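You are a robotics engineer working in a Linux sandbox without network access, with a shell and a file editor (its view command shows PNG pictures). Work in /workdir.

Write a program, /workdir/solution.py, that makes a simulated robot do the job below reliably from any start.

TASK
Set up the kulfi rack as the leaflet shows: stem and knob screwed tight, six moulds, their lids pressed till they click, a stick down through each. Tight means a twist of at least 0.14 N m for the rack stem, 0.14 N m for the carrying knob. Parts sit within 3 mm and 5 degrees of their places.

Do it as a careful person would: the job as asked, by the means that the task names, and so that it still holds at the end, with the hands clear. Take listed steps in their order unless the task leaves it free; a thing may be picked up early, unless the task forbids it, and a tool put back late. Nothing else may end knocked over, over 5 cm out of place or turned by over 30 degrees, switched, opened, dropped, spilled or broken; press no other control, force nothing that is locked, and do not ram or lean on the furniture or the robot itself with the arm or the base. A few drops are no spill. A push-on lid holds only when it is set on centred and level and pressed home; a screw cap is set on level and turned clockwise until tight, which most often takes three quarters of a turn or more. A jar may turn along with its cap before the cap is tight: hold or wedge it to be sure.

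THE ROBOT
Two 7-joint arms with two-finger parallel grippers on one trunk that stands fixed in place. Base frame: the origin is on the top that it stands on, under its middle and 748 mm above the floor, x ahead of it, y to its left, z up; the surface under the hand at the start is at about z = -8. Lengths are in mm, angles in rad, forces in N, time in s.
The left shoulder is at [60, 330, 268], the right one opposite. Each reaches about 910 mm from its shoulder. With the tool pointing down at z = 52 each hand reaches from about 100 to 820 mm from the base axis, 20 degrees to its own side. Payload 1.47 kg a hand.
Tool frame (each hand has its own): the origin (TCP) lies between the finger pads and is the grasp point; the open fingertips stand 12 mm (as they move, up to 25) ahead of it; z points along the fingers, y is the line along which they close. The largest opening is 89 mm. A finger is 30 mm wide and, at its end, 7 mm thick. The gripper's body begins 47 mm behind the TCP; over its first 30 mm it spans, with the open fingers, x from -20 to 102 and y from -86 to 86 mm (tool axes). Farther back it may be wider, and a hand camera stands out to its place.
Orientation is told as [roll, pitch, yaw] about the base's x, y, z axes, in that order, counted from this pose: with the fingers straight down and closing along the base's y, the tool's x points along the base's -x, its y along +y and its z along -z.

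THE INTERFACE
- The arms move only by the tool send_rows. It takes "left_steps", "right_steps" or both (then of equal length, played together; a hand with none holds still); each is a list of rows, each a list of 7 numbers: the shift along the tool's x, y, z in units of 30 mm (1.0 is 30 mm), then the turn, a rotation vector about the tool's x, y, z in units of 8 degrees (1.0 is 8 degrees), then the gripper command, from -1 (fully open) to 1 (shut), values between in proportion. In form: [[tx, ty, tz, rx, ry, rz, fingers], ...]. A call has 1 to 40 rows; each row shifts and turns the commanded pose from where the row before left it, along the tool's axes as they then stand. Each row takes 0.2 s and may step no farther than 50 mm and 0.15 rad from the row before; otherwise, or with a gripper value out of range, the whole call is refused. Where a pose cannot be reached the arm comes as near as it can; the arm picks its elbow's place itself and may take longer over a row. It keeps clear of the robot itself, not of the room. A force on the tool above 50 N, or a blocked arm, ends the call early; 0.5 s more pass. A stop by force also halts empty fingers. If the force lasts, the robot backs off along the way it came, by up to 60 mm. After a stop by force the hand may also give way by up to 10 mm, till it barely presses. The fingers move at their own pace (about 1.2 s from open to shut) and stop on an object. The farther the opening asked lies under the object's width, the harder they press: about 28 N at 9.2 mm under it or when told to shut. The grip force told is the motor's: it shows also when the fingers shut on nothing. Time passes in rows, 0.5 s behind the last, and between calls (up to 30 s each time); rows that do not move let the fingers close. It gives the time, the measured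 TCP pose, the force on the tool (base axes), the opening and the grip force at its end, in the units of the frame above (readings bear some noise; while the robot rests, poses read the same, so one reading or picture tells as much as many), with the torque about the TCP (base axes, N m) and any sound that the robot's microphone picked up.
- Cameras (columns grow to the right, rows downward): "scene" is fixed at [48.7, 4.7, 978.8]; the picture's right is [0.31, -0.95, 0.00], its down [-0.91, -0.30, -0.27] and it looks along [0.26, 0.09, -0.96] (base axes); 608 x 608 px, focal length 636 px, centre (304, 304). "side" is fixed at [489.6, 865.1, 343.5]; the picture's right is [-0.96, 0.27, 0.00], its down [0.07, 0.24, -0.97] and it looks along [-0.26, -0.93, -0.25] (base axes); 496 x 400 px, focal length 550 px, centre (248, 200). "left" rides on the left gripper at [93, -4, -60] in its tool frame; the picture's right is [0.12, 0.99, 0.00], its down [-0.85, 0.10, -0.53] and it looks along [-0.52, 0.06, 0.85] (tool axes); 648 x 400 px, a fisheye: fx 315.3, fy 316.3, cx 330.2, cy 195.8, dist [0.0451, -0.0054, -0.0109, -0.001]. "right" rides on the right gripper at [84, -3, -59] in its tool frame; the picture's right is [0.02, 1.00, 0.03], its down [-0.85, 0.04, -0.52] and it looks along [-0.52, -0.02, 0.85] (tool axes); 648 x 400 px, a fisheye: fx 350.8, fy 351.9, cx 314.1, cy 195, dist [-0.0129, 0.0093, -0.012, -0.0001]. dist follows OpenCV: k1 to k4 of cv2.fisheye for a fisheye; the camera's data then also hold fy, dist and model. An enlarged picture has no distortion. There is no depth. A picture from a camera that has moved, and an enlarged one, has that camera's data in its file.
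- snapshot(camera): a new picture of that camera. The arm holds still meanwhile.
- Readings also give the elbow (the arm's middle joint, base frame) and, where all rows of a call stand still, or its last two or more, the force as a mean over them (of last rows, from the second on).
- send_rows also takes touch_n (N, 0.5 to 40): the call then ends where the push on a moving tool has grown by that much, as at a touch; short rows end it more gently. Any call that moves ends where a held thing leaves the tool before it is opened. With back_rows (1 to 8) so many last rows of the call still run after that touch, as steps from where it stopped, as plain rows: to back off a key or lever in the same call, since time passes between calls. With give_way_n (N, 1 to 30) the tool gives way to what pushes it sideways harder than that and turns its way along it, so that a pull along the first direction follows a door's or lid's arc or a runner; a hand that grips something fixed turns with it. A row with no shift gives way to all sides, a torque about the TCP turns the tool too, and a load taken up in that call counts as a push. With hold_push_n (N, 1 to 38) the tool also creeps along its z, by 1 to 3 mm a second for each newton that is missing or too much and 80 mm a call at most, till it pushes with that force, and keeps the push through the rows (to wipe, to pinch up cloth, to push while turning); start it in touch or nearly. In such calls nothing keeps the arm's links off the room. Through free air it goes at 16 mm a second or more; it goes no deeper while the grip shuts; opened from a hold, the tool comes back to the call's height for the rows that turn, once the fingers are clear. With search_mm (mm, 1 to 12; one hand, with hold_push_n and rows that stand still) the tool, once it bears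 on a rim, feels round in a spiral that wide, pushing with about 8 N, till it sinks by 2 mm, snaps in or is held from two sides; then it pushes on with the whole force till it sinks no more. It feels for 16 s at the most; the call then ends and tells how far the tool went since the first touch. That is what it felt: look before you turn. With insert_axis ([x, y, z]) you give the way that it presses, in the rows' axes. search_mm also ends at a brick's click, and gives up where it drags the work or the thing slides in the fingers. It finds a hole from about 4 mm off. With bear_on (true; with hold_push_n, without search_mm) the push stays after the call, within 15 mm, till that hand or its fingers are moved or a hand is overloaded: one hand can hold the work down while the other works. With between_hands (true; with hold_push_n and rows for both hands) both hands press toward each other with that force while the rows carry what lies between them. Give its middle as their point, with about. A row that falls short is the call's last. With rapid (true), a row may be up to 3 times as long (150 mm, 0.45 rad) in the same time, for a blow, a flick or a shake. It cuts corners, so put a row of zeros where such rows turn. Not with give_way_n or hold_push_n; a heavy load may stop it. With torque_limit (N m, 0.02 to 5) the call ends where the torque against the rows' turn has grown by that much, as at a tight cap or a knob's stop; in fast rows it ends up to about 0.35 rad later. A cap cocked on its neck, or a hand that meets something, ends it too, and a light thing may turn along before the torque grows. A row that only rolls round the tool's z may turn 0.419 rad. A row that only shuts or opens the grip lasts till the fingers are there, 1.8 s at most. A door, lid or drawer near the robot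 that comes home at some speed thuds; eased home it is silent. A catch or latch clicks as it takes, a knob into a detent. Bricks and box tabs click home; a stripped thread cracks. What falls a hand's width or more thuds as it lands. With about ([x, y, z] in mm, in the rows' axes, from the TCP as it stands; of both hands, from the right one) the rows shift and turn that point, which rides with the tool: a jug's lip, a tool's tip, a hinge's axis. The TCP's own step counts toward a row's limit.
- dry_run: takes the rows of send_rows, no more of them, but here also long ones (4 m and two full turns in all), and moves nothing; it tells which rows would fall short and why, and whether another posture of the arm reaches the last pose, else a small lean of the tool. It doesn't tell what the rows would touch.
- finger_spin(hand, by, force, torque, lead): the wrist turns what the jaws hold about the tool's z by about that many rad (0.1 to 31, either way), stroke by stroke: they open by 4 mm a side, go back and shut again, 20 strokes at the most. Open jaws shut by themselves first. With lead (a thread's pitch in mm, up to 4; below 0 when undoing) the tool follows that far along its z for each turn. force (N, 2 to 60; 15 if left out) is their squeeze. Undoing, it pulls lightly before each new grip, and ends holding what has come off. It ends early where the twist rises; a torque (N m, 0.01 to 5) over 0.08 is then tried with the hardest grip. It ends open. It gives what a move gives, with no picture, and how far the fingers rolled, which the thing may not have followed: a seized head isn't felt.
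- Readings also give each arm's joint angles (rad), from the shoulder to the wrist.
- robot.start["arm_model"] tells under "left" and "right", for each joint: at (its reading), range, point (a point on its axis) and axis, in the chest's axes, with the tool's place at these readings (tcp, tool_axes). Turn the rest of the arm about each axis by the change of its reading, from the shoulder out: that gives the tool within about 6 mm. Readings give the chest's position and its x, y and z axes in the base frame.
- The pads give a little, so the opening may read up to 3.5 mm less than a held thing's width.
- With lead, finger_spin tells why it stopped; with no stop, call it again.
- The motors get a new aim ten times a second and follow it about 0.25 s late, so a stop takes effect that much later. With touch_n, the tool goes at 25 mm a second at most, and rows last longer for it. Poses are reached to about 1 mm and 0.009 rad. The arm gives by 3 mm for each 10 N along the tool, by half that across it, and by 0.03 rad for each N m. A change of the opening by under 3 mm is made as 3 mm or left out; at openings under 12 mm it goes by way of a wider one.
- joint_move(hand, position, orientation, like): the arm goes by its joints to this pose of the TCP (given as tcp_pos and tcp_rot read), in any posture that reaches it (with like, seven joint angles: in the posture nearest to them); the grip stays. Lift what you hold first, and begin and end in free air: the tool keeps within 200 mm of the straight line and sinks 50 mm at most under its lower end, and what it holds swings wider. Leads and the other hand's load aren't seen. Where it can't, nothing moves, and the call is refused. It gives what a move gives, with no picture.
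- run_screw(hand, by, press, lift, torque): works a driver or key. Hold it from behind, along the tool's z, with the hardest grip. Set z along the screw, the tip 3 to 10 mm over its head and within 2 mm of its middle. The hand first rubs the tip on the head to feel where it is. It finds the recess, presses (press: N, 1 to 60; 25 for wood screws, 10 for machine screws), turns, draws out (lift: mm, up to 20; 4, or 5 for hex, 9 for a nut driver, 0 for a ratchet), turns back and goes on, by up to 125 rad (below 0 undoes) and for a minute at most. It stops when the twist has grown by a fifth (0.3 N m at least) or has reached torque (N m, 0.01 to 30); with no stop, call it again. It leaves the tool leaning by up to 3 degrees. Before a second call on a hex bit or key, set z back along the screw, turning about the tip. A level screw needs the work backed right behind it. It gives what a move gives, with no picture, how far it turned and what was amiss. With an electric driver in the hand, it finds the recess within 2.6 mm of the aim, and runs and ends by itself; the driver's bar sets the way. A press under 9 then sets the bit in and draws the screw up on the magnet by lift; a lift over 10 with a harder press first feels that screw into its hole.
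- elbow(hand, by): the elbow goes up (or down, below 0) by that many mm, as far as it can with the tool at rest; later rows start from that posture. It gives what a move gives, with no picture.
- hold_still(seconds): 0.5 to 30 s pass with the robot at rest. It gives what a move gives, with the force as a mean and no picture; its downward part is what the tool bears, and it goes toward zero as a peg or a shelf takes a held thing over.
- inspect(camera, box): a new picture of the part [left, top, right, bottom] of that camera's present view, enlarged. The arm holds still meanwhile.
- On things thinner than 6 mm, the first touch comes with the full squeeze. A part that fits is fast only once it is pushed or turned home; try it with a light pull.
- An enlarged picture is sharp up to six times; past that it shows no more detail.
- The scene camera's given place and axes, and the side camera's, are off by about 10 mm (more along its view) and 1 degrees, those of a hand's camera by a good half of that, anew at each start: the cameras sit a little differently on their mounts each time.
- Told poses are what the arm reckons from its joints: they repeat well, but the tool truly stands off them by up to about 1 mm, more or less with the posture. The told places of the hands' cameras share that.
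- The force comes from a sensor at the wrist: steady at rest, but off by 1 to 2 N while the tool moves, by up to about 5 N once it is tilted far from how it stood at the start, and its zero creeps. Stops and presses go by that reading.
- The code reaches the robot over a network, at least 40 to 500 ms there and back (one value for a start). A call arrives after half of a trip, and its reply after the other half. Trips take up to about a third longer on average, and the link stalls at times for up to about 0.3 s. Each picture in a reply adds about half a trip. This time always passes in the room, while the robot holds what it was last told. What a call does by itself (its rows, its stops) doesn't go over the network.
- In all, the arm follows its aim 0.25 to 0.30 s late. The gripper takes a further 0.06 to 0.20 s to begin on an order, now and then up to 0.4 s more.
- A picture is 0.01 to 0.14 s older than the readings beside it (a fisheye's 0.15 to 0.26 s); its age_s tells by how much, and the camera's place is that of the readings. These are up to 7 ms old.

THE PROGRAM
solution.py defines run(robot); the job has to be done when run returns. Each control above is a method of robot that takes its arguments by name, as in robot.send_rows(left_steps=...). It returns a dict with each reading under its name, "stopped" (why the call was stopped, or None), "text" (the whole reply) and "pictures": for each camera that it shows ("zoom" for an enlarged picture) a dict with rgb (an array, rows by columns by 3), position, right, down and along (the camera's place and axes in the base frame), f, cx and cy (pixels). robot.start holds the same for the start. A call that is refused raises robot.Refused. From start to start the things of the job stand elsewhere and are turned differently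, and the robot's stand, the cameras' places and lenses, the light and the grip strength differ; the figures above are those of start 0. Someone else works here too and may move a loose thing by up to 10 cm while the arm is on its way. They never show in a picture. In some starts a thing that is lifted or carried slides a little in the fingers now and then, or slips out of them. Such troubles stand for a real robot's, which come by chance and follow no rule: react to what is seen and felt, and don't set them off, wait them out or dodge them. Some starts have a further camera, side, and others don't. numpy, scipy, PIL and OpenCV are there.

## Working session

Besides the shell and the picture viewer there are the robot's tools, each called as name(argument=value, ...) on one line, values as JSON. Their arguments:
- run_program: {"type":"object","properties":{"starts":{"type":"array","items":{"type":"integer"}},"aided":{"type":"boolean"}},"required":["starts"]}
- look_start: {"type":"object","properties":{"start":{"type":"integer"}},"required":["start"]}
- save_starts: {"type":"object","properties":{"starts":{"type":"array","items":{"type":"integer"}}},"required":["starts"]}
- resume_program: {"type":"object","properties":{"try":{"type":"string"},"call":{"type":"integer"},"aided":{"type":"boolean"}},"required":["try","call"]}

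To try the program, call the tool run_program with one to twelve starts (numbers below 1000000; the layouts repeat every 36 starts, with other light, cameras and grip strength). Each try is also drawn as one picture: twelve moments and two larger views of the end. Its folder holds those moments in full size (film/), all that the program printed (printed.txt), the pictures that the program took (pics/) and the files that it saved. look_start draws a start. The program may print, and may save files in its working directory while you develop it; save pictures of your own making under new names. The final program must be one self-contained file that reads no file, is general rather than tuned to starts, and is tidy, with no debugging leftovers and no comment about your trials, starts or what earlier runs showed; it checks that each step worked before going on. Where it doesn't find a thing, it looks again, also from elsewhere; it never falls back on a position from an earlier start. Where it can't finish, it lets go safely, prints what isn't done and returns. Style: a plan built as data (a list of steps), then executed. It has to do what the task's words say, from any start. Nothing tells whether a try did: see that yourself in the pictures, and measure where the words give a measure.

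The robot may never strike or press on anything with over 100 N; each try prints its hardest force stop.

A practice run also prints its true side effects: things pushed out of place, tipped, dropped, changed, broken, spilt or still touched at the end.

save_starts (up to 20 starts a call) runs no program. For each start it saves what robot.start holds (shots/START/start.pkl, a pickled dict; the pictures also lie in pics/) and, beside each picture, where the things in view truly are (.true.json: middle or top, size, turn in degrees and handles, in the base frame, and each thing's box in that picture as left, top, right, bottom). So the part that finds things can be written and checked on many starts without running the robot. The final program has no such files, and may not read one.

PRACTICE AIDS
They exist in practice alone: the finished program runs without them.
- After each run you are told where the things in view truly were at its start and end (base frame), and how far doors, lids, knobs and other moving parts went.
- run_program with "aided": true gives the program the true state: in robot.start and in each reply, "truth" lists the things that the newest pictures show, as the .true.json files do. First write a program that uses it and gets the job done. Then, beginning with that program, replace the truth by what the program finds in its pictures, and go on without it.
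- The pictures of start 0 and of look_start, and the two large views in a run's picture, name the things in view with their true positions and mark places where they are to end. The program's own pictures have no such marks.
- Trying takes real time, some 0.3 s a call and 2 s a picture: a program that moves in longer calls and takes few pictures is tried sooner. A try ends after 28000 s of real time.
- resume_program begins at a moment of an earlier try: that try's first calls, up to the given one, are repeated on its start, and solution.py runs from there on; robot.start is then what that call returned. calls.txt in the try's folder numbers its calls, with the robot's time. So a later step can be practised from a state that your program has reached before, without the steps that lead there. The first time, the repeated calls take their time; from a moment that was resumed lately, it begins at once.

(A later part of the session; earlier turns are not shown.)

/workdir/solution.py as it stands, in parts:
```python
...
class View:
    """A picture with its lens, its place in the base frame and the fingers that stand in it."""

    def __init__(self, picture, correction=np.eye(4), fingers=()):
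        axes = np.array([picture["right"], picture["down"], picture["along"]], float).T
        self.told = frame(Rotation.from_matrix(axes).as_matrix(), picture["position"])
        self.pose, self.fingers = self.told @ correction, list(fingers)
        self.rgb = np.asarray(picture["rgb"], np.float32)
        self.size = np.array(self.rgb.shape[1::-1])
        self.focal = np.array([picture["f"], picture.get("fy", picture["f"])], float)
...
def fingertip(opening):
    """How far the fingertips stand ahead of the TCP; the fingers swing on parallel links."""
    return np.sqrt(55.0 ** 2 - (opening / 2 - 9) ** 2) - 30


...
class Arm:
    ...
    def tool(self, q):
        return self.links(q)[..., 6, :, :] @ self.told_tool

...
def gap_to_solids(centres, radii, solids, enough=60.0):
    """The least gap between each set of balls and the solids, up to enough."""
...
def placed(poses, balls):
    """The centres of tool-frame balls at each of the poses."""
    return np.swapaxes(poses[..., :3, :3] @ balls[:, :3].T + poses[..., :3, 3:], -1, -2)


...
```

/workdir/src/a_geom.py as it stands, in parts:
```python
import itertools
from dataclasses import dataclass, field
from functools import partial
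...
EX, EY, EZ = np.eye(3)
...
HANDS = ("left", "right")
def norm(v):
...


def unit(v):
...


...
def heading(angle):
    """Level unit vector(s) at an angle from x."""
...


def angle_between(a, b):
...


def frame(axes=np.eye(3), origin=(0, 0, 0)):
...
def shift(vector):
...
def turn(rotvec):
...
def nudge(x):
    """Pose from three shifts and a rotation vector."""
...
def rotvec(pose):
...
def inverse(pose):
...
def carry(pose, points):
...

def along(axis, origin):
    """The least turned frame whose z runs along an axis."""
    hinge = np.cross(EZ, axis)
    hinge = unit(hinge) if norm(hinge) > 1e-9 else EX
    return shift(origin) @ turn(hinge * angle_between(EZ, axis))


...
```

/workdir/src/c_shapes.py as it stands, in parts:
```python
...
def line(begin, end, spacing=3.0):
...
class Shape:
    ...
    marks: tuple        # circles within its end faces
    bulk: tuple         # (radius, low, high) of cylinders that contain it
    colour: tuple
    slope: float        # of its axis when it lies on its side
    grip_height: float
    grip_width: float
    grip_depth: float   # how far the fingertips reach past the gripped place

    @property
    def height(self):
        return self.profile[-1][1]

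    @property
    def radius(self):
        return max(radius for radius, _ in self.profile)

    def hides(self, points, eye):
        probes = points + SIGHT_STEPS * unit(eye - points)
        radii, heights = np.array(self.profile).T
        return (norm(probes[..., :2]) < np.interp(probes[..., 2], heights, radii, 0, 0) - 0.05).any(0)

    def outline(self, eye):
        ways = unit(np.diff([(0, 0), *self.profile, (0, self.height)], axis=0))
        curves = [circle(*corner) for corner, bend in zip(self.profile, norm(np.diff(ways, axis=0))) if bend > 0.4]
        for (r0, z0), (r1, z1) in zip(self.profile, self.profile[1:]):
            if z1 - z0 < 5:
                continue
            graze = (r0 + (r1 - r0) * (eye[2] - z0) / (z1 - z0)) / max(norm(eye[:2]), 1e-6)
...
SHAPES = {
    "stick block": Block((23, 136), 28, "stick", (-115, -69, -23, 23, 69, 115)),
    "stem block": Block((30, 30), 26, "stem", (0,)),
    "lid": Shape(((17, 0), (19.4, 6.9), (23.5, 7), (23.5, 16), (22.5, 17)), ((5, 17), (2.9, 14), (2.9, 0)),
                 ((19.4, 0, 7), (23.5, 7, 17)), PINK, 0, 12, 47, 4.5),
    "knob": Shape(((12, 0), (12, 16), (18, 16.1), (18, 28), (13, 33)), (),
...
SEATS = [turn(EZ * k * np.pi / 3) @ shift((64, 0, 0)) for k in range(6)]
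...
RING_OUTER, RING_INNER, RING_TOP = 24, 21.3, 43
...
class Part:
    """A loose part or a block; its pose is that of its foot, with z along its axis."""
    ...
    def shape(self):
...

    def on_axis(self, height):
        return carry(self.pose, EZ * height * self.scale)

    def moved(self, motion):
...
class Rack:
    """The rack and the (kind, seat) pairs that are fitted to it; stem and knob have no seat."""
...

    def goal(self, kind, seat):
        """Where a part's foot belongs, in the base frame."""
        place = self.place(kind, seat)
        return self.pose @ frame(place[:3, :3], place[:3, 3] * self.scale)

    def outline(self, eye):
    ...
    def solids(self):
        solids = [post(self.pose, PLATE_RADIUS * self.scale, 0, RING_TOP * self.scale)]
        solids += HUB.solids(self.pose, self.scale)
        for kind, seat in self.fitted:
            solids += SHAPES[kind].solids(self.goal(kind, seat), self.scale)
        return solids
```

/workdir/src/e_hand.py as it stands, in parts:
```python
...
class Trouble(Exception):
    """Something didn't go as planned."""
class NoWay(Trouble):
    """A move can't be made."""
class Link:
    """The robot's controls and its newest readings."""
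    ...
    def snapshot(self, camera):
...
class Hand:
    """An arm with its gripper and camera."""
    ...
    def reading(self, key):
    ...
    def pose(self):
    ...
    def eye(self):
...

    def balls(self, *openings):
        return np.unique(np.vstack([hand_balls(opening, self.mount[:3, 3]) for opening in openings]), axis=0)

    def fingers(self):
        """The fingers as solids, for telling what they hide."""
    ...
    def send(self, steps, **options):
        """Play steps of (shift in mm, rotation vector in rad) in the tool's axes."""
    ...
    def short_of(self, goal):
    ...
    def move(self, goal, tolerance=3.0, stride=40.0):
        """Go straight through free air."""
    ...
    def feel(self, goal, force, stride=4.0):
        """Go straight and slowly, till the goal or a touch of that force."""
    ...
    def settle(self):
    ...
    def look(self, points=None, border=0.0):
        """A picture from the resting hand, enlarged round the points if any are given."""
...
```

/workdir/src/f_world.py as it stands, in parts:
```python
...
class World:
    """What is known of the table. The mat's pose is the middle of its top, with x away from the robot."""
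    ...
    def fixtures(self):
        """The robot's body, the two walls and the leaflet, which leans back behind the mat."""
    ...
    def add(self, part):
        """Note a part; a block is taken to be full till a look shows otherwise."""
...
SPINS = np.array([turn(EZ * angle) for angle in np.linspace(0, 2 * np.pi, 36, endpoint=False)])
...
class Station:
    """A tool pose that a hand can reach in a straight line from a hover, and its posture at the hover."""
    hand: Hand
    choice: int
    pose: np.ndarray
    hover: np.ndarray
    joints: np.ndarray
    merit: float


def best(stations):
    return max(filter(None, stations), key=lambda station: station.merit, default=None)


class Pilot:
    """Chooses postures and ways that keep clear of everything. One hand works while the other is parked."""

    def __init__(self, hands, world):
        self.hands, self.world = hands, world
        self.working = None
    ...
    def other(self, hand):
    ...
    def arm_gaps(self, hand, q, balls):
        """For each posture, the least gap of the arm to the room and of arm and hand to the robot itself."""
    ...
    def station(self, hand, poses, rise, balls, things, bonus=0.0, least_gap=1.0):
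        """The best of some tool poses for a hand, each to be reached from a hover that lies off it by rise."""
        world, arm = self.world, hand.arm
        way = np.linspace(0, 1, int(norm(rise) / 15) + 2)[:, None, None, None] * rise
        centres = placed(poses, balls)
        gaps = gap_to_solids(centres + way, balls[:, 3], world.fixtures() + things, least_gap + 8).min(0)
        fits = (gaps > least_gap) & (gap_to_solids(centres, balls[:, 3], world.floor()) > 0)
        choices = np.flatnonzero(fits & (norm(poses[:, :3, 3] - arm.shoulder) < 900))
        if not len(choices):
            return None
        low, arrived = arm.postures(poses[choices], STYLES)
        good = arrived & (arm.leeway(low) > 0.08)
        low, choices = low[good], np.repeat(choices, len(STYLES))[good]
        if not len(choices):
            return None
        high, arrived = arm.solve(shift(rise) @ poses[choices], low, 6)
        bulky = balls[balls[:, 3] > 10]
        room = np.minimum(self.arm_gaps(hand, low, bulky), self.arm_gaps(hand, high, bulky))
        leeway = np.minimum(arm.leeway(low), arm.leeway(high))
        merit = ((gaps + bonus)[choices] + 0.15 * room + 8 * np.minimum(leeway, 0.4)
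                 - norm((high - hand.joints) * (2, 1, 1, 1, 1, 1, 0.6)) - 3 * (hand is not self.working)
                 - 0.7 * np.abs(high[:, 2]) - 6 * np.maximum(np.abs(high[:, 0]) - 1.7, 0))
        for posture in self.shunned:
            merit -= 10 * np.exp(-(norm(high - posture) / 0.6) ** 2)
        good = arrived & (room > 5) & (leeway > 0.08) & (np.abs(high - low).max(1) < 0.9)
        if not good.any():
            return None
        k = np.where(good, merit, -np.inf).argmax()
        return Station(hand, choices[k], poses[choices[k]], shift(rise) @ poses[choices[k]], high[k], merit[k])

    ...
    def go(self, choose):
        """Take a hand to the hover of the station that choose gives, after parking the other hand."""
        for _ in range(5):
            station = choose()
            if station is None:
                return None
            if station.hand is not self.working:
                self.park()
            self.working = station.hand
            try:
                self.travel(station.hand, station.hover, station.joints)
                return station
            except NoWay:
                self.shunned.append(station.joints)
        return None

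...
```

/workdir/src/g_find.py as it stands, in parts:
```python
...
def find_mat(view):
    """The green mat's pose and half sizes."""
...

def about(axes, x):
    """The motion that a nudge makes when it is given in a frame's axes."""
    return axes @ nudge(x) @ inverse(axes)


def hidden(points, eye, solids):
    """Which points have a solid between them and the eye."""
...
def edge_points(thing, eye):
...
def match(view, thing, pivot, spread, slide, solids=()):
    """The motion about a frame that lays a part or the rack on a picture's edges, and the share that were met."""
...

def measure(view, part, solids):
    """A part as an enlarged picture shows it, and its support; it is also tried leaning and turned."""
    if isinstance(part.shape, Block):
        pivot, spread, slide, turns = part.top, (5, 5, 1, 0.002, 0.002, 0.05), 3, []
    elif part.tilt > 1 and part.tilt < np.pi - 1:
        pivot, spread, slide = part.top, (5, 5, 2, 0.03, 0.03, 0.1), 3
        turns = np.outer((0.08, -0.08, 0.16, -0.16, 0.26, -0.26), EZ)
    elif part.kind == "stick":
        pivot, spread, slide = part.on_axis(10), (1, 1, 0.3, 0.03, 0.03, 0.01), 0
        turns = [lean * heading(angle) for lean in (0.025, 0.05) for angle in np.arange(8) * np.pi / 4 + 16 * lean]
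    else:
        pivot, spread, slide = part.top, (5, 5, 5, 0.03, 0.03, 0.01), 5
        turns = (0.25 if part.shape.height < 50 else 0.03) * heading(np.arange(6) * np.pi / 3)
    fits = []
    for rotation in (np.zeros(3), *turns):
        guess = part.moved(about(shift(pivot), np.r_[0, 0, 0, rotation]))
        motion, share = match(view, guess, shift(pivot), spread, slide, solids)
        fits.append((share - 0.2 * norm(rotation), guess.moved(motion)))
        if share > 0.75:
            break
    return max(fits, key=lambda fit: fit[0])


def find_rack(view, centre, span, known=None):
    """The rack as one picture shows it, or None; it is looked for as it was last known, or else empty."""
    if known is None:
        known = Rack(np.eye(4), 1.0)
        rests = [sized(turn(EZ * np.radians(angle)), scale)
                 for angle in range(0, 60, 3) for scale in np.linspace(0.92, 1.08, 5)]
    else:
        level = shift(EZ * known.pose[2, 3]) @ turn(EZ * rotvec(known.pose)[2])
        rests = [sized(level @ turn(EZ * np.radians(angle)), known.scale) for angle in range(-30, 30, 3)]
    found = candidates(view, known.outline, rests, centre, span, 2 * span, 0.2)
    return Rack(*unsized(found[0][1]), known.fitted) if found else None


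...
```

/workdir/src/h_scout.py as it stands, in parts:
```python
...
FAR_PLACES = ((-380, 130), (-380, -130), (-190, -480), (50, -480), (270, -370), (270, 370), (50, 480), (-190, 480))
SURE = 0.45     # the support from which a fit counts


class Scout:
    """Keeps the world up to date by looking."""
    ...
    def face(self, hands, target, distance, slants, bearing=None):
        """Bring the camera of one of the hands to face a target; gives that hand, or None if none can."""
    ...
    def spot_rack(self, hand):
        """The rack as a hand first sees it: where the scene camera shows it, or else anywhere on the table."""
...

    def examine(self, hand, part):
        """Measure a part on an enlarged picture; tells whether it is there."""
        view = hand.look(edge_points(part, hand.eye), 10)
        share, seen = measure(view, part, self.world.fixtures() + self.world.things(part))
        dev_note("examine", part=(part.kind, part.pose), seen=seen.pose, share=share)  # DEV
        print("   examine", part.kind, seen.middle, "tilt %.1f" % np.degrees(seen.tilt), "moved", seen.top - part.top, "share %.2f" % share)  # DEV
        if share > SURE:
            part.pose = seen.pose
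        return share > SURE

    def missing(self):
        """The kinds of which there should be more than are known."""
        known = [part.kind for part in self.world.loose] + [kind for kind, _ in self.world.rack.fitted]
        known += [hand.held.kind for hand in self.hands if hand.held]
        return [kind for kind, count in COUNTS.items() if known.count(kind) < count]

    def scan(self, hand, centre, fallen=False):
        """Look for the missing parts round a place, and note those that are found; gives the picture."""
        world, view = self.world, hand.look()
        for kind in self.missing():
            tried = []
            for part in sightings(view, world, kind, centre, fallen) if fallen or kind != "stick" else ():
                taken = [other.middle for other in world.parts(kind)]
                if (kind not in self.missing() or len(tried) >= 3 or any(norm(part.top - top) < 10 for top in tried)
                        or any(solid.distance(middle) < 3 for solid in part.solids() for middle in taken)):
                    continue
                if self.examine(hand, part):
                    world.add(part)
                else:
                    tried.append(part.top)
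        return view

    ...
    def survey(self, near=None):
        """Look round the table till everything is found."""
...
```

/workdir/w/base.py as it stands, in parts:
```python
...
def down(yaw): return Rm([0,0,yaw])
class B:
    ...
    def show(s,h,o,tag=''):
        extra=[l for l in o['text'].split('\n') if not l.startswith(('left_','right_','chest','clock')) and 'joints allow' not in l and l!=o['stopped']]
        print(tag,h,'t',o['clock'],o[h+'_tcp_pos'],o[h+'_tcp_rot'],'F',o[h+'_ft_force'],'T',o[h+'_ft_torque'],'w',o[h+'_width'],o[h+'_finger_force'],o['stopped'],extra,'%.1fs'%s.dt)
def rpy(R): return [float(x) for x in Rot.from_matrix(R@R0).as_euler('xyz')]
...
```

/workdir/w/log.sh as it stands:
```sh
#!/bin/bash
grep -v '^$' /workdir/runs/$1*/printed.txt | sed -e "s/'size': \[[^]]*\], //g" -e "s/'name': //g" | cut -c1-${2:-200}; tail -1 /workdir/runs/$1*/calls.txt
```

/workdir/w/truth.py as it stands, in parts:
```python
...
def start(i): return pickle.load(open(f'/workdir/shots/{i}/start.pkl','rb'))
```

View /workdir/w/v.png

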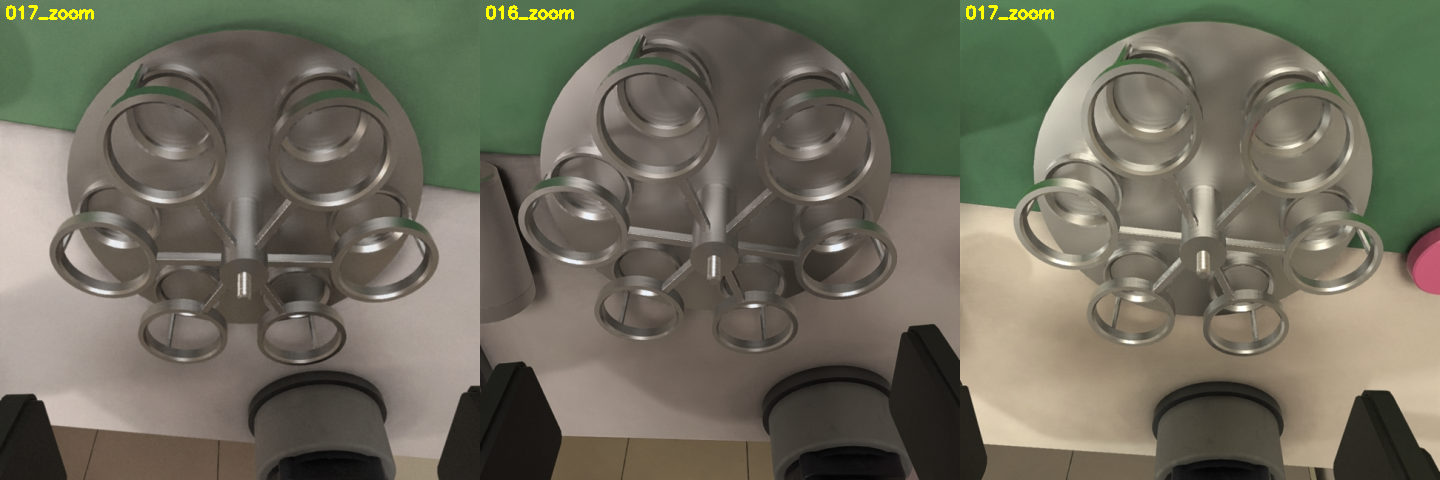

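```bash
cd /workdir && python - <<'E'
import re
def sub(f,a,b,n=1):
    s=open(f).read(); assert s.count(a)>=1,(f,a); open(f,'w').write(s.replace(a,b) if n==0 else s.replace(a,b,n))
sub('src/a_geom.py','from dataclasses import dataclass, field','from dataclasses import dataclass, field, replace')
sub('src/a_geom.py','''def along(axis, origin):
    """The least turned frame whose z runs along an axis."""
    hinge = np.cross(EZ, axis)
    hinge = unit(hinge) if norm(hinge) > 1e-9 else EX
    return shift(origin) @ turn(hinge * angle_between(EZ, axis))
''','''def onto(pose, goal):
    """The motion of least turn that lays a frame's origin and z on those of another."""
    hinge = unit(np.cross(pose[:3, 2], goal[:3, 2]))
    return shift(goal[:3, 3]) @ turn(hinge * angle_between(pose[:3, 2], goal[:3, 2])) @ shift(-pose[:3, 3])


def about(axes, x):
    """The motion that a nudge makes when it is given in a frame's axes."""
    return axes @ nudge(x) @ inverse(axes)
''')
sub('src/g_find.py','''def about(axes, x):
    """The motion that a nudge makes when it is given in a frame's axes."""
    return axes @ nudge(x) @ inverse(axes)


''','')
sub('src/c_shapes.py','''    def on_axis(self, height):
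        return carry(self.pose, EZ * height * self.scale)
''','''    @property
    def width(self):
        return self.shape.grip_width * self.scale

    def on_axis(self, height):
        return carry(self.pose, EZ * height * self.scale)

    def grip(self, lean):
        """The pose, in the part's frame, of a tool that holds it and leans from its axis toward the camera's side."""
        reach = fingertip(self.width) - self.shape.grip_depth
        return shift(EZ * self.shape.grip_height * self.scale) @ turn(EY * lean) @ turn(EX * np.pi) @ shift(-EZ * reach)
''')
sub('src/c_shapes.py','''    def goal(self, kind, seat):
        """Where a part's foot belongs, in the base frame."""
        place = self.place(kind, seat)
        return self.pose @ frame(place[:3, :3], place[:3, 3] * self.scale)
''','''    def member(self, kind, seat):
        """A part where it belongs."""
        place = self.place(kind, seat)
        return Part(kind, self.pose @ frame(place[:3, :3], place[:3, 3] * self.scale), self.scale)
''')
sub('src/c_shapes.py','''            solids += SHAPES[kind].solids(self.goal(kind, seat), self.scale)
''','''            solids += self.member(kind, seat).solids()
''')
sub('src/f_world.py','''    hand: Hand
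    choice: int
    pose: np.ndarray
    hover: np.ndarray
    joints: np.ndarray
    merit: float
''','''    hand: Hand
    pose: np.ndarray
    rise: np.ndarray
    joints: np.ndarray
    merit: float
    part: Part = None       # what is taken or left there
    opening: float = None   # how far the fingers have room to open

    @property
    def hover(self):
        return shift(self.rise) @ self.pose

    def withdraw(self):
        """Back the hand straight out, as far as the hover."""
        way, here = unit(self.rise), self.hand.pose
        self.hand.move(shift(way * (way @ (self.hover - here)[:3, 3])) @ here, stride=20)
''')
sub('src/f_world.py','''Station(hand, choices[k], poses[choices[k]], shift(rise) @ poses[choices[k]], high[k], merit[k])''','''Station(hand, poses[choices[k]], rise, high[k], merit[k])''')
sub('src/f_world.py','''        """Take a hand to the hover of the station that choose gives, after parking the other hand."""
''','''        """Take a hand to the hover of the station that choose gives, after parking the other hand."""
        self.shunned = []
''')
s=open('src/g_find.py').read()
a=s.index('def measure('); b=s.index('def find_rack(')
s=s[:a]+'''def best_match(view, part, pivot, spread, slide, turns, solids):
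    """The support and the part of the best match, when the part is also tried with some turns about the pivot."""
    fits = []
    for rotation in (np.zeros(3), *turns):
        guess = part.moved(about(pivot, np.r_[0, 0, 0, rotation]))
        motion, share = match(view, guess, pivot, spread, slide, solids)
        fits.append((share - 0.2 * norm(rotation), guess.moved(motion)))
        if share > 0.75:
            break
    return max(fits, key=lambda fit: fit[0])


def measure(view, part, solids):
    """The support for a resting part in an enlarged picture, and the part as it shows there."""
    if isinstance(part.shape, Block):
        pivot, spread, slide, turns = part.top, (5, 5, 1, 0.002, 0.002, 0.05), 3, []
    elif part.lying:
        pivot, spread, slide = part.top, (5, 5, 2, 0.03, 0.03, 0.1), 3
        turns = np.outer((0.08, -0.08, 0.16, -0.16, 0.26, -0.26), EZ)
    elif part.kind == "stick":
        pivot, spread, slide = part.on_axis(10), (1, 1, 0.3, 0.03, 0.03, 0.01), 0
        turns = [lean * heading(angle) for lean in (0.025, 0.05) for angle in np.arange(8) * np.pi / 4 + 16 * lean]
    else:
        pivot, spread, slide = part.top, (5, 5, 5, 0.03, 0.03, 0.01), 5
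        turns = (0.25 if part.shape.height < 50 else 0.03) * heading(np.arange(6) * np.pi / 3)
    return best_match(view, part, shift(pivot), spread, slide, turns, solids)


def measure_held(view, part, tool):
    """The same for a part between the fingers, where it can only slide and turn in the plane of the pads."""
    pivot = frame(tool[:3, :3], part.on_axis(part.shape.grip_height))
    step, slide = (0.02, 0) if part.kind == "stick" else (0.1, 8)
    turns = step * np.outer((1, -1, 2, -2, 3, -3, 4, -4, 5, -5), EY)
    return best_match(view, part, pivot, (2, 0.7, 3, 0.01, 3 * step, 0.01), slide, turns, ())


'''+s[b:]
open('src/g_find.py','w').write(s)
sub('src/c_shapes.py','''    @property
    def middle(self):''','''    @property
    def lying(self):
        return 1 < self.tilt < np.pi - 1

    @property
    def middle(self):''')
sub('src/e_hand.py','''    @property
    def camera(self):''','''    @property
    def twist(self):
        """The torque against a clockwise turn of the tool."""
        return -float(self.reading("ft_torque") @ self.pose[:3, 2])

    @property
    def load(self):
        """The held part in the base frame."""
        return self.held.moved(self.pose)

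    @property
    def camera(self):''')
sub('src/e_hand.py','''    def balls(self, *openings):''','''    def spans(self, part):
        """Whether the shut fingers stand as far apart as a part is wide."""
        return 0.75 * part.width - 2 < self.width < part.width + 3

    def balls(self, *openings):''')
s=open('src/h_scout.py').read()
a=s.index('    def examine('); b=s.index('    def missing(')
s=s[:a]+'''    def track_rack(self, hand):
        """Measure the rack again from where a hand is; tells whether it is still about there."""
        rack = self.world.rack
        solids = self.world.fixtures() + self.world.things(rack) + (hand.load.solids() if hand.held else [])
        view = hand.look(edge_points(rack, hand.eye), 15)
        for guess in (lambda: rack, lambda: find_rack(view, rack.pose[:3, 3], 30, rack) or rack):
            guess = guess()
            motion, share = match(view, guess, guess.pose @ shift(EZ * RING_TOP), (5, 5, 1, 0.01, 0.01, 0.1), 5, solids)
            dev_note("rack", seen=motion @ guess.pose, fitted=list(rack.fitted), share=share)  # DEV
            print("   rack", (motion @ guess.pose)[:3, 3], rotvec(motion @ guess.pose) * 57.3, "share %.2f" % share)  # DEV
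            if share > LIKELY + 0.1:
                rack.pose = motion @ guess.pose
                return True
        return False

    def regain_rack(self, hand):
        """Find the rack after it has been moved."""
        self.world.rack.pose = self.spot_rack(hand).pose
        if not (self.face([hand], carry(self.world.rack.pose, EZ * RING_TOP), 300, (0.4, 0.2, 0.6))
                and self.track_rack(hand)):
            raise Trouble("the rack wasn't found again")

    def examine(self, hand, part, least):
        """Measure a part on an enlarged picture; tells whether it is there."""
        view = hand.look(edge_points(part, hand.eye), 10)
        share, seen = measure(view, part, self.world.fixtures() + self.world.things(part))
        dev_note("examine", part=(part.kind, part.pose), seen=seen.pose, share=share)  # DEV
        print("   examine", part.kind, seen.middle, "tilt %.1f" % np.degrees(seen.tilt), "moved", seen.top - part.top, "share %.2f" % share)  # DEV
        if share > least:
            part.pose = seen.pose
        return share > least

'''+s[b:]
s=s.replace('''SURE = 0.45     # the support from which a fit counts
''','''# The support that a fit needs where a part is expected, and where it is newly found.
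LIKELY = 0.35
SURE = {"stick block": 0.6, "stem block": 0.6, "lid": 0.47, "knob": 0.55, "mould": 0.55, "stem": 0.55, "stick": 0.55}
''').replace('if self.examine(hand, part):','if self.examine(hand, part, SURE[kind]):')
s+='''
    def lose(self, hand, part):
        """Forget a part that isn't where it was, and its block if that has gone too, and look for them."""
        world = self.world
        world.loose.remove(part)
        for block in world.parts(f"{part.kind} block"):
            if self.face([hand], block.top, 330, (0.1, 0.4, 0.7)) and not self.examine(hand, block, SURE[block.kind]):
                world.loose = [other for other in world.loose if other.kind not in (part.kind, block.kind)]
        self.survey(near=part.middle)
'''
open('src/h_scout.py','w').write(s)
E
cat > src/i_handle.py <<'E'


# ---------------------------------------------------------------- handling parts

# Groups of leans that a hand may have from the axis of what it holds, from the most natural on.
LEANS = ((0.0, 0.13, 0.26), (0.4, -0.25, -0.5), (-0.7, -0.85, -1.0), (-1.15, -1.35))
SPARES = (14, 7)    # how much wider than a part the fingers open
PICK_RISE = 100 * EZ
TOUCH = 4.0


class Handler:
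    """Takes parts up and puts them down."""

    def __init__(self, scout):
        self.scout, self.pilot, self.world, self.hands = scout, scout.pilot, scout.world, scout.hands

    def holder(self):
        return next((hand for hand in self.hands if hand.held), None)

    def approach(self, hand, part, poses, rise, bonus=0.0, things=None):
        """The best station for taking or leaving a part at one of some tool poses, or None."""
        things = self.world.things(part) if things is None else things
        for spare in SPARES:
            balls = hand.balls(part.width, part.width + spare)
            station = self.pilot.station(hand, poses, rise, balls, things, bonus + 0.5 * spare)
            if station:
                return replace(station, part=part, opening=part.width + spare)
        return None

    def reach(self, choose, what):
        station = self.pilot.go(choose)
        if station is None:
            raise NoWay(f"{what} can't be reached")
        return station

    def choose_pick(self, parts, delivery):
        """A station at the first of some parts that can be taken with a grip for which delivery has a station too."""
        for leans in LEANS:
            grips = [(hand, parts[0].grip(lean)) for hand in self.hands for lean in leans]
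            onward = [(hand, grip, delivery(hand, grip)) for hand, grip in grips]
            for part in parts:
                station = best(self.approach(hand, part, part.pose @ SPINS @ grip, PICK_RISE, then.merit)
                               for hand, grip, then in onward if then)
                if station:
                    return station
        return None

    def descend(self, station, goal):
        """Bring the open fingers down round a part."""
        hand = station.hand
        hand.move(shift(unit(station.rise) * (station.part.shape.grip_depth + 28)) @ goal)
        hand.feel(goal, TOUCH + 1)
        if hand.short_of(goal) > 3:
            station.withdraw()
            raise Trouble(f"the fingers met something on their way to the {station.part.kind}")

    def pick(self, station):
        """From its hover, take a loose part up."""
        hand, part = station.hand, station.part
        grip = inverse(part.pose) @ station.pose
        hand.grip(station.opening)
        hand.move(shift(0.6 * station.rise) @ station.pose)
        hand.settle()
        if not self.scout.examine(hand, part, SURE[part.kind] if part.lying else LIKELY) and not part.lying:
            station.withdraw()
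            self.scout.lose(hand, part)
            raise Trouble(f"the {part.kind} has been moved")
        self.descend(station, part.pose @ grip)
        hand.grip(0)
        if not hand.spans(part):
            self.release(station)
            self.scout.lose(hand, part)
            raise Trouble(f"the fingers missed the {part.kind}")
        self.world.loose.remove(part)
        hand.held = Part(part.kind, inverse(grip), part.scale)
        station.withdraw()
        self.check_grip(hand)

    @staticmethod
    def check_grip(hand):
        if not hand.spans(hand.held):
            raise Trouble(f"the {hand.held.kind} has slipped out")

    @staticmethod
    def release(station):
        station.hand.grip(station.opening)
        station.hand.held = None
        station.withdraw()

    def recover(self):
        """After a trouble, look for a part that has left the fingers."""
        hand = self.holder()
        if hand:
            hand.settle()
            if not hand.spans(hand.held):
                x, y, _ = hand.load.middle
                hand.held = None
                self.scout.survey(near=np.array([x, y, self.world.mat[2, 3] + 20]))
E
cat > src/j_assemble.py <<'E'


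# ---------------------------------------------------------------- assembling

@dataclass(frozen=True)
class Joint:
    """How a part goes onto the rack; heights are those of the part over its place."""
    host: str       # the part that it goes onto, unless that is the rack itself
    entry: float    # where it may first touch
    rest: float     # it is in once it stands lower than this


JOINTS = {"stem": Joint(None, 14, 7), "knob": Joint("stem", 12, 9.5), "mould": Joint(None, 38, 2.5),
          "lid": Joint("mould", 7, 4.5), "stick": Joint("lid", 87, 3.5)}
SIGHTING_GAP = 28       # from a held part to its host while both are measured
THREAD_PITCH = 1.0
SNUG, TIGHT, TIGHT_ENOUGH = 0.07, 0.25, 0.19    # twists in N m
SPRING = 0.3            # how far the arm gives along the tool, in mm for each newton


def clicked(reply):
    return any(line.startswith("heard") and ("snap" in line or "click" in line) for line in reply["text"].splitlines())


def twisted(reply):
    """Whether a call ended at its torque limit."""
    if reply["stopped"] and "torque" not in reply["stopped"]:
        raise Trouble(reply["stopped"])
    return bool(reply["stopped"])


def rolls(angle, stride, push=0.0):
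    """Steps that advance along the tool by push and then roll about it."""
    count = max(1, int(np.ceil(abs(angle) / stride)))
    return [(0, 0, push, 0, 0, 0)] + [(0, 0, 0, 0, 0, angle / count)] * count


class Fitter:
    """Puts parts onto the rack and makes them fast."""

    def __init__(self, handler):
        self.handler, self.scout, self.pilot, self.world = handler, handler.scout, handler.pilot, handler.world
        self.clicked = set()

    def delivery(self, kind, seat, hand, grip):
        """A station at which a hand with some grip brings a part to its place."""
        goal = self.world.rack.member(kind, seat)
        rise = goal.pose[:3, 2] * (JOINTS[kind].entry * goal.scale + SIGHTING_GAP + 25)
        return self.handler.approach(hand, goal, goal.pose @ SPINS @ grip, rise)

    def fetch(self, kind, seat):
        """Take up a part of a kind so that it can be brought to its place; gives the hand."""
        world, handler = self.world, self.handler
        if not world.parts(kind):
            self.scout.survey()
        parts = sorted(world.parts(kind), key=lambda part: (part.tilt > 1, norm(part.middle - world.rack.pose[:3, 3])))
        if not parts:
            raise Trouble(f"no {kind} was found")
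        station = handler.reach(partial(handler.choose_pick, parts, partial(self.delivery, kind, seat)), f"a {kind}")
        print("  pick", station.hand.name, station.pose[:3, 3], "lean %.2f" % angle_between(station.pose[:3, 2], -station.part.pose[:3, 2]), "open %.0f" % station.opening)  # DEV
        handler.pick(station)
        return station.hand

    def sight(self, hand, seat):
        """Measure the held part and what it goes onto in one picture; gives the part as it is to stand."""
        rack, kind = self.world.rack, hand.held.kind
        goal = rack.member(kind, seat)
        host = JOINTS[kind].host and rack.member(JOINTS[kind].host, seat)
        view = hand.look(np.vstack([edge_points(part, hand.eye) for part in (hand.load, host) if part]), 8)
        share, seen = measure_held(view, hand.load, hand.pose)
        dev_note("held", part=(kind, hand.load.pose), seen=seen.pose, share=share)  # DEV
        print("   held foot", (inverse(hand.pose) @ seen.pose - hand.held.pose)[:3, 3], "turn %.1f" % np.degrees(angle_between(seen.pose[:3, 2], hand.load.pose[:3, 2])), "share %.2f" % share)  # DEV
        if share > LIKELY:
            hand.held = seen.moved(inverse(hand.pose))
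        if not host:
            return goal
        motion, share = match(view, host, shift(host.top), (2, 2, 0.5, 0.003, 0.003, 0.003), 3, hand.load.solids())
        dev_note("host", part=(host.kind, host.pose), seen=motion @ host.pose, share=share)  # DEV
        print("   host", host.moved(motion).top - host.top, "share %.2f" % share)  # DEV
        return goal.moved(motion) if share > LIKELY else goal

    def insert(self, station, seat):
        """From the hover, lower the held part into its place till it rests there; gives that place."""
        hand, joint, axis = station.hand, JOINTS[station.part.kind], unit(station.rise)
        entry = joint.entry * self.world.scale

        def over(goal, height):
            return shift(axis * height) @ onto(hand.load.pose, goal.pose) @ hand.pose

        hand.move(over(self.world.rack.member(station.part.kind, seat), entry + SIGHTING_GAP))
        hand.settle()
        goal = self.sight(hand, seat)
        hand.move(over(goal, entry + 8), tolerance=1.2, stride=10)
        for _ in range(2):
            hand.feel(over(goal, -3), TOUCH)
            self.handler.check_grip(hand)
            height = axis @ (hand.load.pose - goal.pose)[:3, 3]
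            print("   rests at %.1f" % height, hand.reading("ft_force"))  # DEV
            if height < joint.rest * self.world.scale:
                return goal
        station.withdraw()
        raise Trouble(f"the {goal.kind} stuck {height:.0f} mm over its place")

    def set_on(self, kind, seat=None):
        """Bring a part to its place on the rack; a lid is pressed while it is still held."""
        rack, handler = self.world.rack, self.handler
        hand = handler.holder() or self.fetch(kind, seat)
        station = handler.reach(partial(self.delivery, kind, seat, hand, inverse(hand.held.pose)), "its place")
        hand.settle()
        handler.check_grip(hand)
        if not self.scout.track_rack(hand):
            self.scout.regain_rack(hand)
            raise Trouble("the rack has been moved")
        goal = self.insert(station, seat)
        if kind == "lid" and clicked(hand.feel(shift(-10 * unit(station.rise)) @ hand.pose, 20, stride=1)):
            self.clicked.add(seat)
        handler.release(station)
        hand.settle()
        seen = replace(goal)
        self.scout.examine(hand, seen, LIKELY)
        rack.fitted.append((kind, seat))

    def roll_range(self, hand):
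        """How far back and forth a hand can roll where it is."""
        angles = np.arange(-62, 63) * 0.1
        q = hand.joints + np.outer(angles, np.eye(7)[6] * hand.arm.side)
        balls = hand.balls(hand.width)
        solids = self.world.fixtures() + self.world.things(self.world.rack)
        free = ((q[:, 6] > hand.arm.low[6] + 0.25) & (q[:, 6] < hand.arm.high[6] - 0.25)
                & (gap_to_solids(placed(hand.arm.tool(q), balls), balls[:, 3], solids) > 10)
                & (self.pilot.arm_gaps(hand, q, balls) > 5))
        return angles[~free & (angles < 0)].max() + 0.1, angles[~free & (angles > 0)].min() - 0.1

    def take_by(self, kind):
        """Bring a hand down round the stem or the knob on the rack, along its axis; gives the station."""
        world, handler = self.world, self.handler
        part = world.rack.member(kind, None)
        poses, rise = part.pose @ SPINS @ part.grip(0), 70 * part.pose[:3, 2]
        station = handler.reach(lambda: best(handler.approach(hand, part, poses, rise, things=world.things(world.rack))
                                             for hand in handler.hands), f"the {kind}")
        hand = station.hand
        hand.grip(station.opening)
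        hand.settle()
        share, seen = measure(hand.look(edge_points(part, hand.eye), 15), part, ())
        dev_note("axis", part=(part.kind, part.pose), seen=seen.pose, share=share)  # DEV
        print("   axis", seen.top - part.top, "tilt %.1f" % np.degrees(seen.tilt), "share %.2f" % share)  # DEV
        if share < LIKELY:
            self.scout.regain_rack(hand)
            raise Trouble(f"the {kind} isn't where it was")
        height = part.shape.grip_height
        handler.descend(station, shift(seen.on_axis(height) - part.on_axis(height)) @ station.pose)
        return station

    def wind(self, station):
        """Turn what stands between the fingers clockwise, stroke by stroke, till it is tight."""
        hand, snug, pushes = station.hand, False, itertools.cycle((12, 18, 8))
        for _ in range(24):
            hand.send(rolls(max(self.roll_range(hand)[0], -0.8 if snug else -np.inf), 0.41, -0.7))
            room, zero = self.roll_range(hand)[1], hand.twist
            hand.grip(0)
            if not hand.spans(station.part):
                raise Trouble(f"the fingers missed the {station.part.kind}")
            if snug:
                push = SPRING * next(pushes)
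                if twisted(hand.send(rolls(min(room, 0.5), 0.04, push), torque_limit=TIGHT)):
                    return
                print("   slow twist %.2f" % (hand.twist - zero), hand.reading("ft_force"))  # DEV
                if hand.twist - zero > TIGHT_ENOUGH:
                    return
                snug = hand.twist - zero > SNUG
                hand.send(rolls(0, 1, 0.7 - push))
            else:
                push = 0.7 + THREAD_PITCH * room / (2 * np.pi)
                snug = twisted(hand.send(rolls(room, 0.41, push), torque_limit=SNUG))
                print("   stroke %.1f z %.1f twist %.2f" % (room, hand.pose[2, 3], hand.twist - zero), hand.reading("ft_force"))  # DEV
            hand.grip(station.part.width + 10)
        raise Trouble(f"the {station.part.kind} doesn't come tight")

    def screw_tight(self, kind):
        station = self.take_by(kind)
        try:
            self.wind(station)
        finally:
            self.handler.release(station)
        station.hand.settle()
        if not self.scout.track_rack(station.hand):
            self.scout.regain_rack(station.hand)

    def press_home(self, seat):
        if seat not in self.clicked:
            print("NO CLICK")
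E
cat > src/z_run.py <<'E'


# ---------------------------------------------------------------- the job

TRIES = 6


class Job:
    """The actions that the plan is made of."""

    def __init__(self, robot):
        link = Link(robot)
        self.hands = [Hand(link, name) for name in HANDS]
        self.world = World(*find_mat(View(robot.start["pictures"]["scene"])))
        self.pilot = Pilot(self.hands, self.world)
        self.scout = Scout(link, self.pilot)
        self.handler = Handler(self.scout)
        self.fitter = Fitter(self.handler)

    def plan(self):
        """The steps in their order, as (name, action, arguments...)."""
        pilot, scout, fitter, seats = self.pilot, self.scout, self.fitter, range(len(SEATS))
        return [
            *((f"clear the {hand.name} hand from the view", pilot.choose_parking, hand) for hand in self.hands),
            *((f"measure the rack with the {hand.name} hand", scout.calibrate, hand) for hand in self.hands),
            ("find the parts", scout.survey),
            ("set the stem on", fitter.set_on, "stem"),
            ("screw the stem tight", fitter.screw_tight, "stem"),
            ("set the knob on", fitter.set_on, "knob"),
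            ("screw the knob tight", fitter.screw_tight, "knob"),
            *((f"put mould {seat + 1} in", fitter.set_on, "mould", seat) for seat in seats),
            *(step for seat in seats for step in ((f"set lid {seat + 1} on", fitter.set_on, "lid", seat),
                                                  (f"click lid {seat + 1} home", fitter.press_home, seat))),
            *((f"put stick {seat + 1} in", fitter.set_on, "stick", seat) for seat in seats),
            ("take the hands clear", pilot.park),
        ]

    def attempt(self, name, action, *arguments):
        """Do a step, and again after a trouble; tells whether it was done."""
        for _ in range(TRIES):
            try:
                self.handler.recover()
                action(*arguments)
                dev_state(self, name)  # DEV
                return True
            except Trouble as trouble:
                print(f"{name}: {trouble}")
        return False


def run(robot):
    job = Job(robot)
    plan = job.plan()
    plan = dev_plan(job, plan)  # DEV
    for index, step in enumerate(plan):
        if not job.attempt(*step):
            print("Not done:", "; ".join(name for name, *_ in plan[index:]))
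            return
    print("The kulfi rack is set up.")
E
cat > w/devtail.py <<'E'


# ================= DEV ONLY
import pickle, time, traceback, base64
np.set_printoptions(suppress=True, precision=1, linewidth=220)
RESUME = None
UNTIL = None
class Recorder:
    def __init__(s, robot):
        s.robot, s.start, s.Refused, s.log = robot, dict(robot.start), robot.Refused, []
        s.t0 = time.time(); s.base = RESUME['call'] if RESUME else 0
        if RESUME: s.start['pictures'] = {c: s.snapshot(camera=c)['pictures'][c] for c in ('scene', 'left', 'right')}
    def __getattr__(s, name):
        def call(**k):
            t = time.time()
            try: o = getattr(s.robot, name)(**k)
            except s.Refused as e:
                s.log.append((name, k, str(e))); print('  #%d REFUSED' % s.count(), name, e); raise
            e = dict(o); e['pictures'] = {c: {a: b for a, b in p.items() if a != 'rgb'} for c, p in o['pictures'].items()}; e['real'] = time.time() - t
            s.log.append((name, k, e))
            extra = [l for l in o['text'].split('\n') if not l.startswith(('left_', 'right_', 'chest', 'clock')) and 'joints allow' not in l and 'as was asked' not in l and 'stops so far' not in l and 'mean' not in l]
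            if extra and name not in ('snapshot', 'inspect'): print('  #%d t=%s' % (s.count(), o.get('clock')), name, extra)
            return o
        return call
    def count(s): return s.base + len(s.log)
def dev_state(job, tag):
    world, hands = job.world, job.hands
    P = lambda p: p and (p.kind, p.pose)
    st = dict(mat=world.mat.copy(), half=world.mat_half, rack=world.rack and (world.rack.pose, world.rack.scale, list(world.rack.fitted)), loose=[P(p) for p in world.loose], surveyed=world.surveyed,
              hands=[dict(correction=h.correction, parked=h.parked, mount=h.mount, opening=h.opening, held=P(h.held)) for h in hands], call=REC.count(), tag=tag,
              working=job.pilot.working and job.pilot.working.name, clicked=set(job.fitter.clicked))
    STATES.append(st)
    print('== [%s] call %d sim %.0f real %.0f cpu %.0f' % (tag, REC.count(), hands[0].link.readings['clock'], time.time() - REC.t0, time.process_time()))
def dev_plan(job, plan):
    names = [step[0] for step in plan]
    end = names.index(UNTIL) + 1 if UNTIL else None
    if not RESUME: return plan[:end]
    st, w = RESUME, job.world
    w.mat, w.mat_half, w.rack, w.surveyed = st['mat'], st['half'], Rack(*st['rack']), st.get('surveyed', True)
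    w.loose = [Part(k, p, w.scale) for k, p in st['loose']]
    for h, d in zip(job.hands, st['hands']):
        h.correction, h.parked, h.mount, h.opening = d['correction'], d['parked'], d['mount'], d['opening']
        if np.abs(h.joints - h.parked).max() > 0.1: job.pilot.working = h
    job.fitter.clicked = st.get('clicked', set())
    return plan[names.index(st['tag']) + 1:end]
STATES = []
def dev_note(tag, **k): REC.log[-1][2].setdefault('notes', []).append((tag, k))
_run = run
def run(robot):
    global REC
    REC = Recorder(robot)
    try: _run(REC)
    except Exception: print(traceback.format_exc())
    finally:
        pickle.dump((REC.log, STATES), open('log.pkl', 'wb'))
        print('\n' * 2000)
E
cat > w/resume.py <<'E'
"""resume.py RUN 'tag' ['until'] : builds solution.py that goes on from that state"""
import sys,pickle,base64,os
log,S=pickle.load(open('/workdir/runs/%s/log.pkl'%sys.argv[1],'rb'))
st=[s for s in S if s['tag']==sys.argv[2]][-1]
if st['tag']=='surveyed': st['tag']='find the parts'
open('/workdir/w/_tail.py','w').write('RESUME = pickle.loads(base64.b64decode(%r))\nUNTIL = %r\n'%(base64.b64encode(pickle.dumps(st)).decode(),sys.argv[3] if len(sys.argv)>3 else None))
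os.system('/workdir/w/build.sh dev /workdir/w/_tail.py '+' '.join(sys.argv[4:])); print('call',st['call'])
E
cat > w/sub.py <<'E'
def sub(f,a,b):
    f='/workdir/src/'+f; s=open(f).read(); assert s.count(a)==1,(f,s.count(a),a); open(f,'w').write(s.replace(a,b))
def span(f,a,b,new):
    f='/workdir/src/'+f; s=open(f).read(); i=s.index(a); j=s.index(b,i) if b else len(s); open(f,'w').write(s[:i]+new+s[j:])
E
python - <<'E'
import pickle
for r in ('017_start11','017_start4','017_start23'):
    log,S=pickle.load(open('/workdir/runs/%s/log.pkl'%r,'rb')); print(r,len(log),[(i+1,l[2]) for i,l in enumerate(log) if isinstance(l[2],str)]); print(open('/workdir/runs/%s/calls.txt'%r).read().split('\n')[-2])
E
python w/resume.py 017_start23 surveyed 'put mould 1 in'
```

```text
017_start11 96 [(56, 'it found no way there; nothing moved')]
95 144.0 s inspect
017_start4 131 [(82, 'it found no way there; nothing moved')]
130 248.7 s snapshot
017_start23 91 []
91 142.2 s inspect
1854 solution.py
call 91
```

```bash
cd /workdir && sed -i 's/def count(s): return s.base + len(s.log)/def count(s): return s.base + sum(not isinstance(l[2], str) for l in s.log)/' w/devtail.py && python w/resume.py 017_start23 surveyed 'put mould 1 in'
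```

```text
1854 solution.py
call 91
```

resume_program(try="017_start23", call=91, aided=true)

```text
start 23: the program ran to its end; ended at 405 s after 145 calls; force stops 0; side effects: none; picture: runs/018_start23/film.png
truly, at the start (base frame, mm): mould rack middle [276.0, -44.0, 35.0], turned 173.0 degrees; kulfi mould middle [124.0, 195.0, 36.0], turned -141.0 degrees; bamboo stick middle [477.0, -82.0, 74.0], turned 81.0 degrees; kulfi mould middle [227.0, 191.0, 43.0], turned 120.0 degrees; bamboo stick middle [484.0, -34.0, 74.0], turned 81.0 degrees; kulfi mould middle [249.0, 97.0, 43.0], turned 78.0 degrees; bamboo stick middle [492.0, 19.0, 74.0], turned 61.0 degrees; kulfi mould middle [301.0, 278.0, 43.0], turned 36.0 degrees; bamboo stick middle [500.0, 62.0, 74.0], turned 81.0 degrees; kulfi mould middle [373.0, 176.0, 43.0], turned -54.0 degrees; bamboo stick middle [505.0, 115.0, 74.0], turned 85.0 degrees; kulfi mould middle [504.0, 222.0, 43.0], turned -5.0 degrees; bamboo stick middle [515.0, 163.0, 74.0], turned 74.0 degrees; rack stem middle [464.0, -165.0, 65.0], turned -127.0 degrees; carrying knob middle [405.0, -109.0, 19.0], turned -138.0 degrees; mould lid middle [63.0, -235.0, 2.0], turned 53.0 degrees
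truly, at the end (base frame, mm): mould rack middle [277.0, -46.0, 35.0], turned 172.0 degrees; kulfi mould middle [124.0, 195.0, 36.0], turned -141.0 degrees; bamboo stick middle [477.0, -82.0, 74.0], turned 81.0 degrees; kulfi mould middle [227.0, 191.0, 43.0], turned 120.0 degrees; bamboo stick middle [484.0, -34.0, 74.0], turned 81.0 degrees; kulfi mould middle [320.0, 7.0, 49.0], turned -113.0 degrees; bamboo stick middle [492.0, 19.0, 74.0], turned 62.0 degrees; kulfi mould middle [301.0, 278.0, 43.0], turned 36.0 degrees; bamboo stick middle [500.0, 62.0, 74.0], turned 81.0 degrees; kulfi mould middle [373.0, 176.0, 43.0], turned -54.0 degrees; bamboo stick middle [505.0, 115.0, 74.0], turned 85.0 degrees; kulfi mould middle [504.0, 222.0, 43.0], turned -5.0 degrees; bamboo stick middle [514.0, 163.0, 74.0], turned 74.0 degrees; rack stem middle [277.0, -46.0, 113.0], turned 105.0 degrees; carrying knob middle [277.0, -46.0, 178.0], turned 110.0 degrees; mould lid middle [63.0, -235.0, 2.0], turned 53.0 degrees
share 0.76
== [screw the knob tight] call 214 sim 372 real 518 cpu 14
  pick left [247.1  94.7  91.7] lean 0.26 open 62
   examine mould [248.8  97.1  41.7] tilt 0.3 moved [-0.2 -0.  -2.5] share 0.93
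   rack [275.8 -46.7   0.7] [ 0.   0.1 51.7] share 0.71
   held foot [-0.4 -0.2  0.2] turn 0.1 share 0.84
   rests at -0.5 [ 0.  -0.2  0.4]
   examine mould [317.9   6.1  47.5] tilt 0.5 moved [ 0.5 -0.2 -0.5] share 0.90
== [put mould 1 in] call 236 sim 405 real 562 cpu 17
The kulfi rack is set up.
```

```bash
cd /workdir && w/log.sh 018
```

```text
  pick left [ 462.  -164.5  116.5] lean 0.13 open 41
   examine stem [ 462.8 -165.5   62.7] tilt 0.3 moved [-0.5 -0.4 -2.6] share 0.85
   rack [275.3 -44.    0. ] [-0.   0.1 53.1] share 0.83
   held foot [ 0.2  0.3 -1.1] turn 0.3 share 0.72
   rests at 3.8 [ 0.4 -0.1  0.3]
   examine stem [275.6 -44.1 115.4] tilt 0.3 moved [ 0.4 -0.3  3.5] share 0.81
== [set the stem on] call 115 sim 174 real 48 cpu 5
   axis [ 0.  -0.4  3.5] tilt 0.2 share 0.77
   stroke 5.5 z 167.3 twist 0.02 [ 2.8 -1.3  1.3]
   stroke 5.5 z 166.0 twist -0.00 [0.4 0.  0. ]
   stroke 5.5 z 166.0 twist 0.02 [0.  0.4 2.1]
  #135 t=225.3 send_rows ['stopped in row 14 (left hand): the torque grew by the amount asked; the commanded pose is now the measured one']
   stroke 5.5 z 165.6 twist -0.09 [ 0.1 -0.2 -0.1]
  #139 t=233.4 send_rows ['stopped in row 11 (left hand): the torque grew by the amount asked; the commanded pose is now the measured one']
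   rack [275.9 -45.8  -0.1] [-0.1  0.2 52.5] share 0.76
== [screw the stem tight] call 143 sim 237 real 233 cpu 6
  pick left [ 403.1 -109.4   38.5] lean 0.13 open 52
   examine knob [ 405.3 -113.1   19. ] tilt 2.6 moved [ 0.8 -3.4  0.2] share 0.08
survey [ 404.8 -109.1   18.7] None False left ['knob']
   examine knob [ 375.3 -143.2   17.4] tilt 0.6 moved [-0.1  0.3 -0.9] share 0.97
set the knob on: the knob has been moved
  pick left [ 375.5 -143.2   37.2] lean 0.00 open 52
   examine knob [ 375.5 -142.    16.7] tilt 0.2 moved [ 0.1  1.2 -0.6] share 0.80
   rack [275.8 -45.9  -0.2] [-0.1  0.2 52.5] share 0.79
   held foot [0.7 0.1 0.4] turn 0.1 share 0.62
   host [-0.2  0.1 -0.1] share 0.73
   rests at 5.7 [ 0.7 -0.2  0.6]
   examine knob [275.6 -45.7 181.4] tilt 0.3 moved [-0.4 -0.2  5.8] share 0.79
== [set the knob on] call 173 sim 276 real 289 cpu 13
   axis [-0.5 -0.1  5.9] tilt 0.1 share 0.83
   stroke 5.5 z 201.7 twist 0.04 [ 0.  -0.2  3.1]
   stroke 5.4 z 200.7 twist 0.02 [-0.1 -0.2  2.9]
  #189 t=315.5 send_rows ['stopped in row 15 (left hand): the torque grew by the amount asked; the commanded pose is now the measured one']
   stroke 5.5 z 200.3 twist -0.03 [ 0.5 -0.5  0.8]
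   slow twist 0.04 [-1.3  3.6  8.2]
   stroke 5.5 z 200.0 twist 0.02 [-0.2  0.2  2.9]
   stroke 5.5 z 198.8 twist 0.04 [0.4 1.4 2.8]
  #206 t=359.3 send_rows ['stopped in row 15 (left hand): the torque grew by the amount asked; the commanded pose is now the measured one']
   stroke 5.5 z 197.9 twist -0.15 [0.7 0.7 0.6]
  #210 t=368.1 send_rows ['stopped in row 8 (left hand): the torque grew by the amount asked; the commanded pose is now the measured one']
   rack [275.7 -46.7   0.2] [ 0.   0.3 51.7] share 0.76
== [screw the knob tight] call 214 sim 372 real 518 cpu 14
  pick left [247.1  94.7  91.7] lean 0.26 open 62
   examine mould [248.8  97.1  41.7] tilt 0.3 moved [-0.2 -0.  -2.5] share 0.93
   rack [275.8 -46.7   0.7] [ 0.   0.1 51.7] share 0.71
   held foot [-0.4 -0.2  0.2] turn 0.1 share 0.84
   rests at -0.5 [ 0.  -0.2  0.4]
   examine mould [317.9   6.1  47.5] tilt 0.5 moved [ 0.5 -0.2 -0.5] share 0.90
== [put mould 1 in] call 236 sim 405 real 562 cpu 17
The kulfi rack is set up.
236 404.9 s inspect
```

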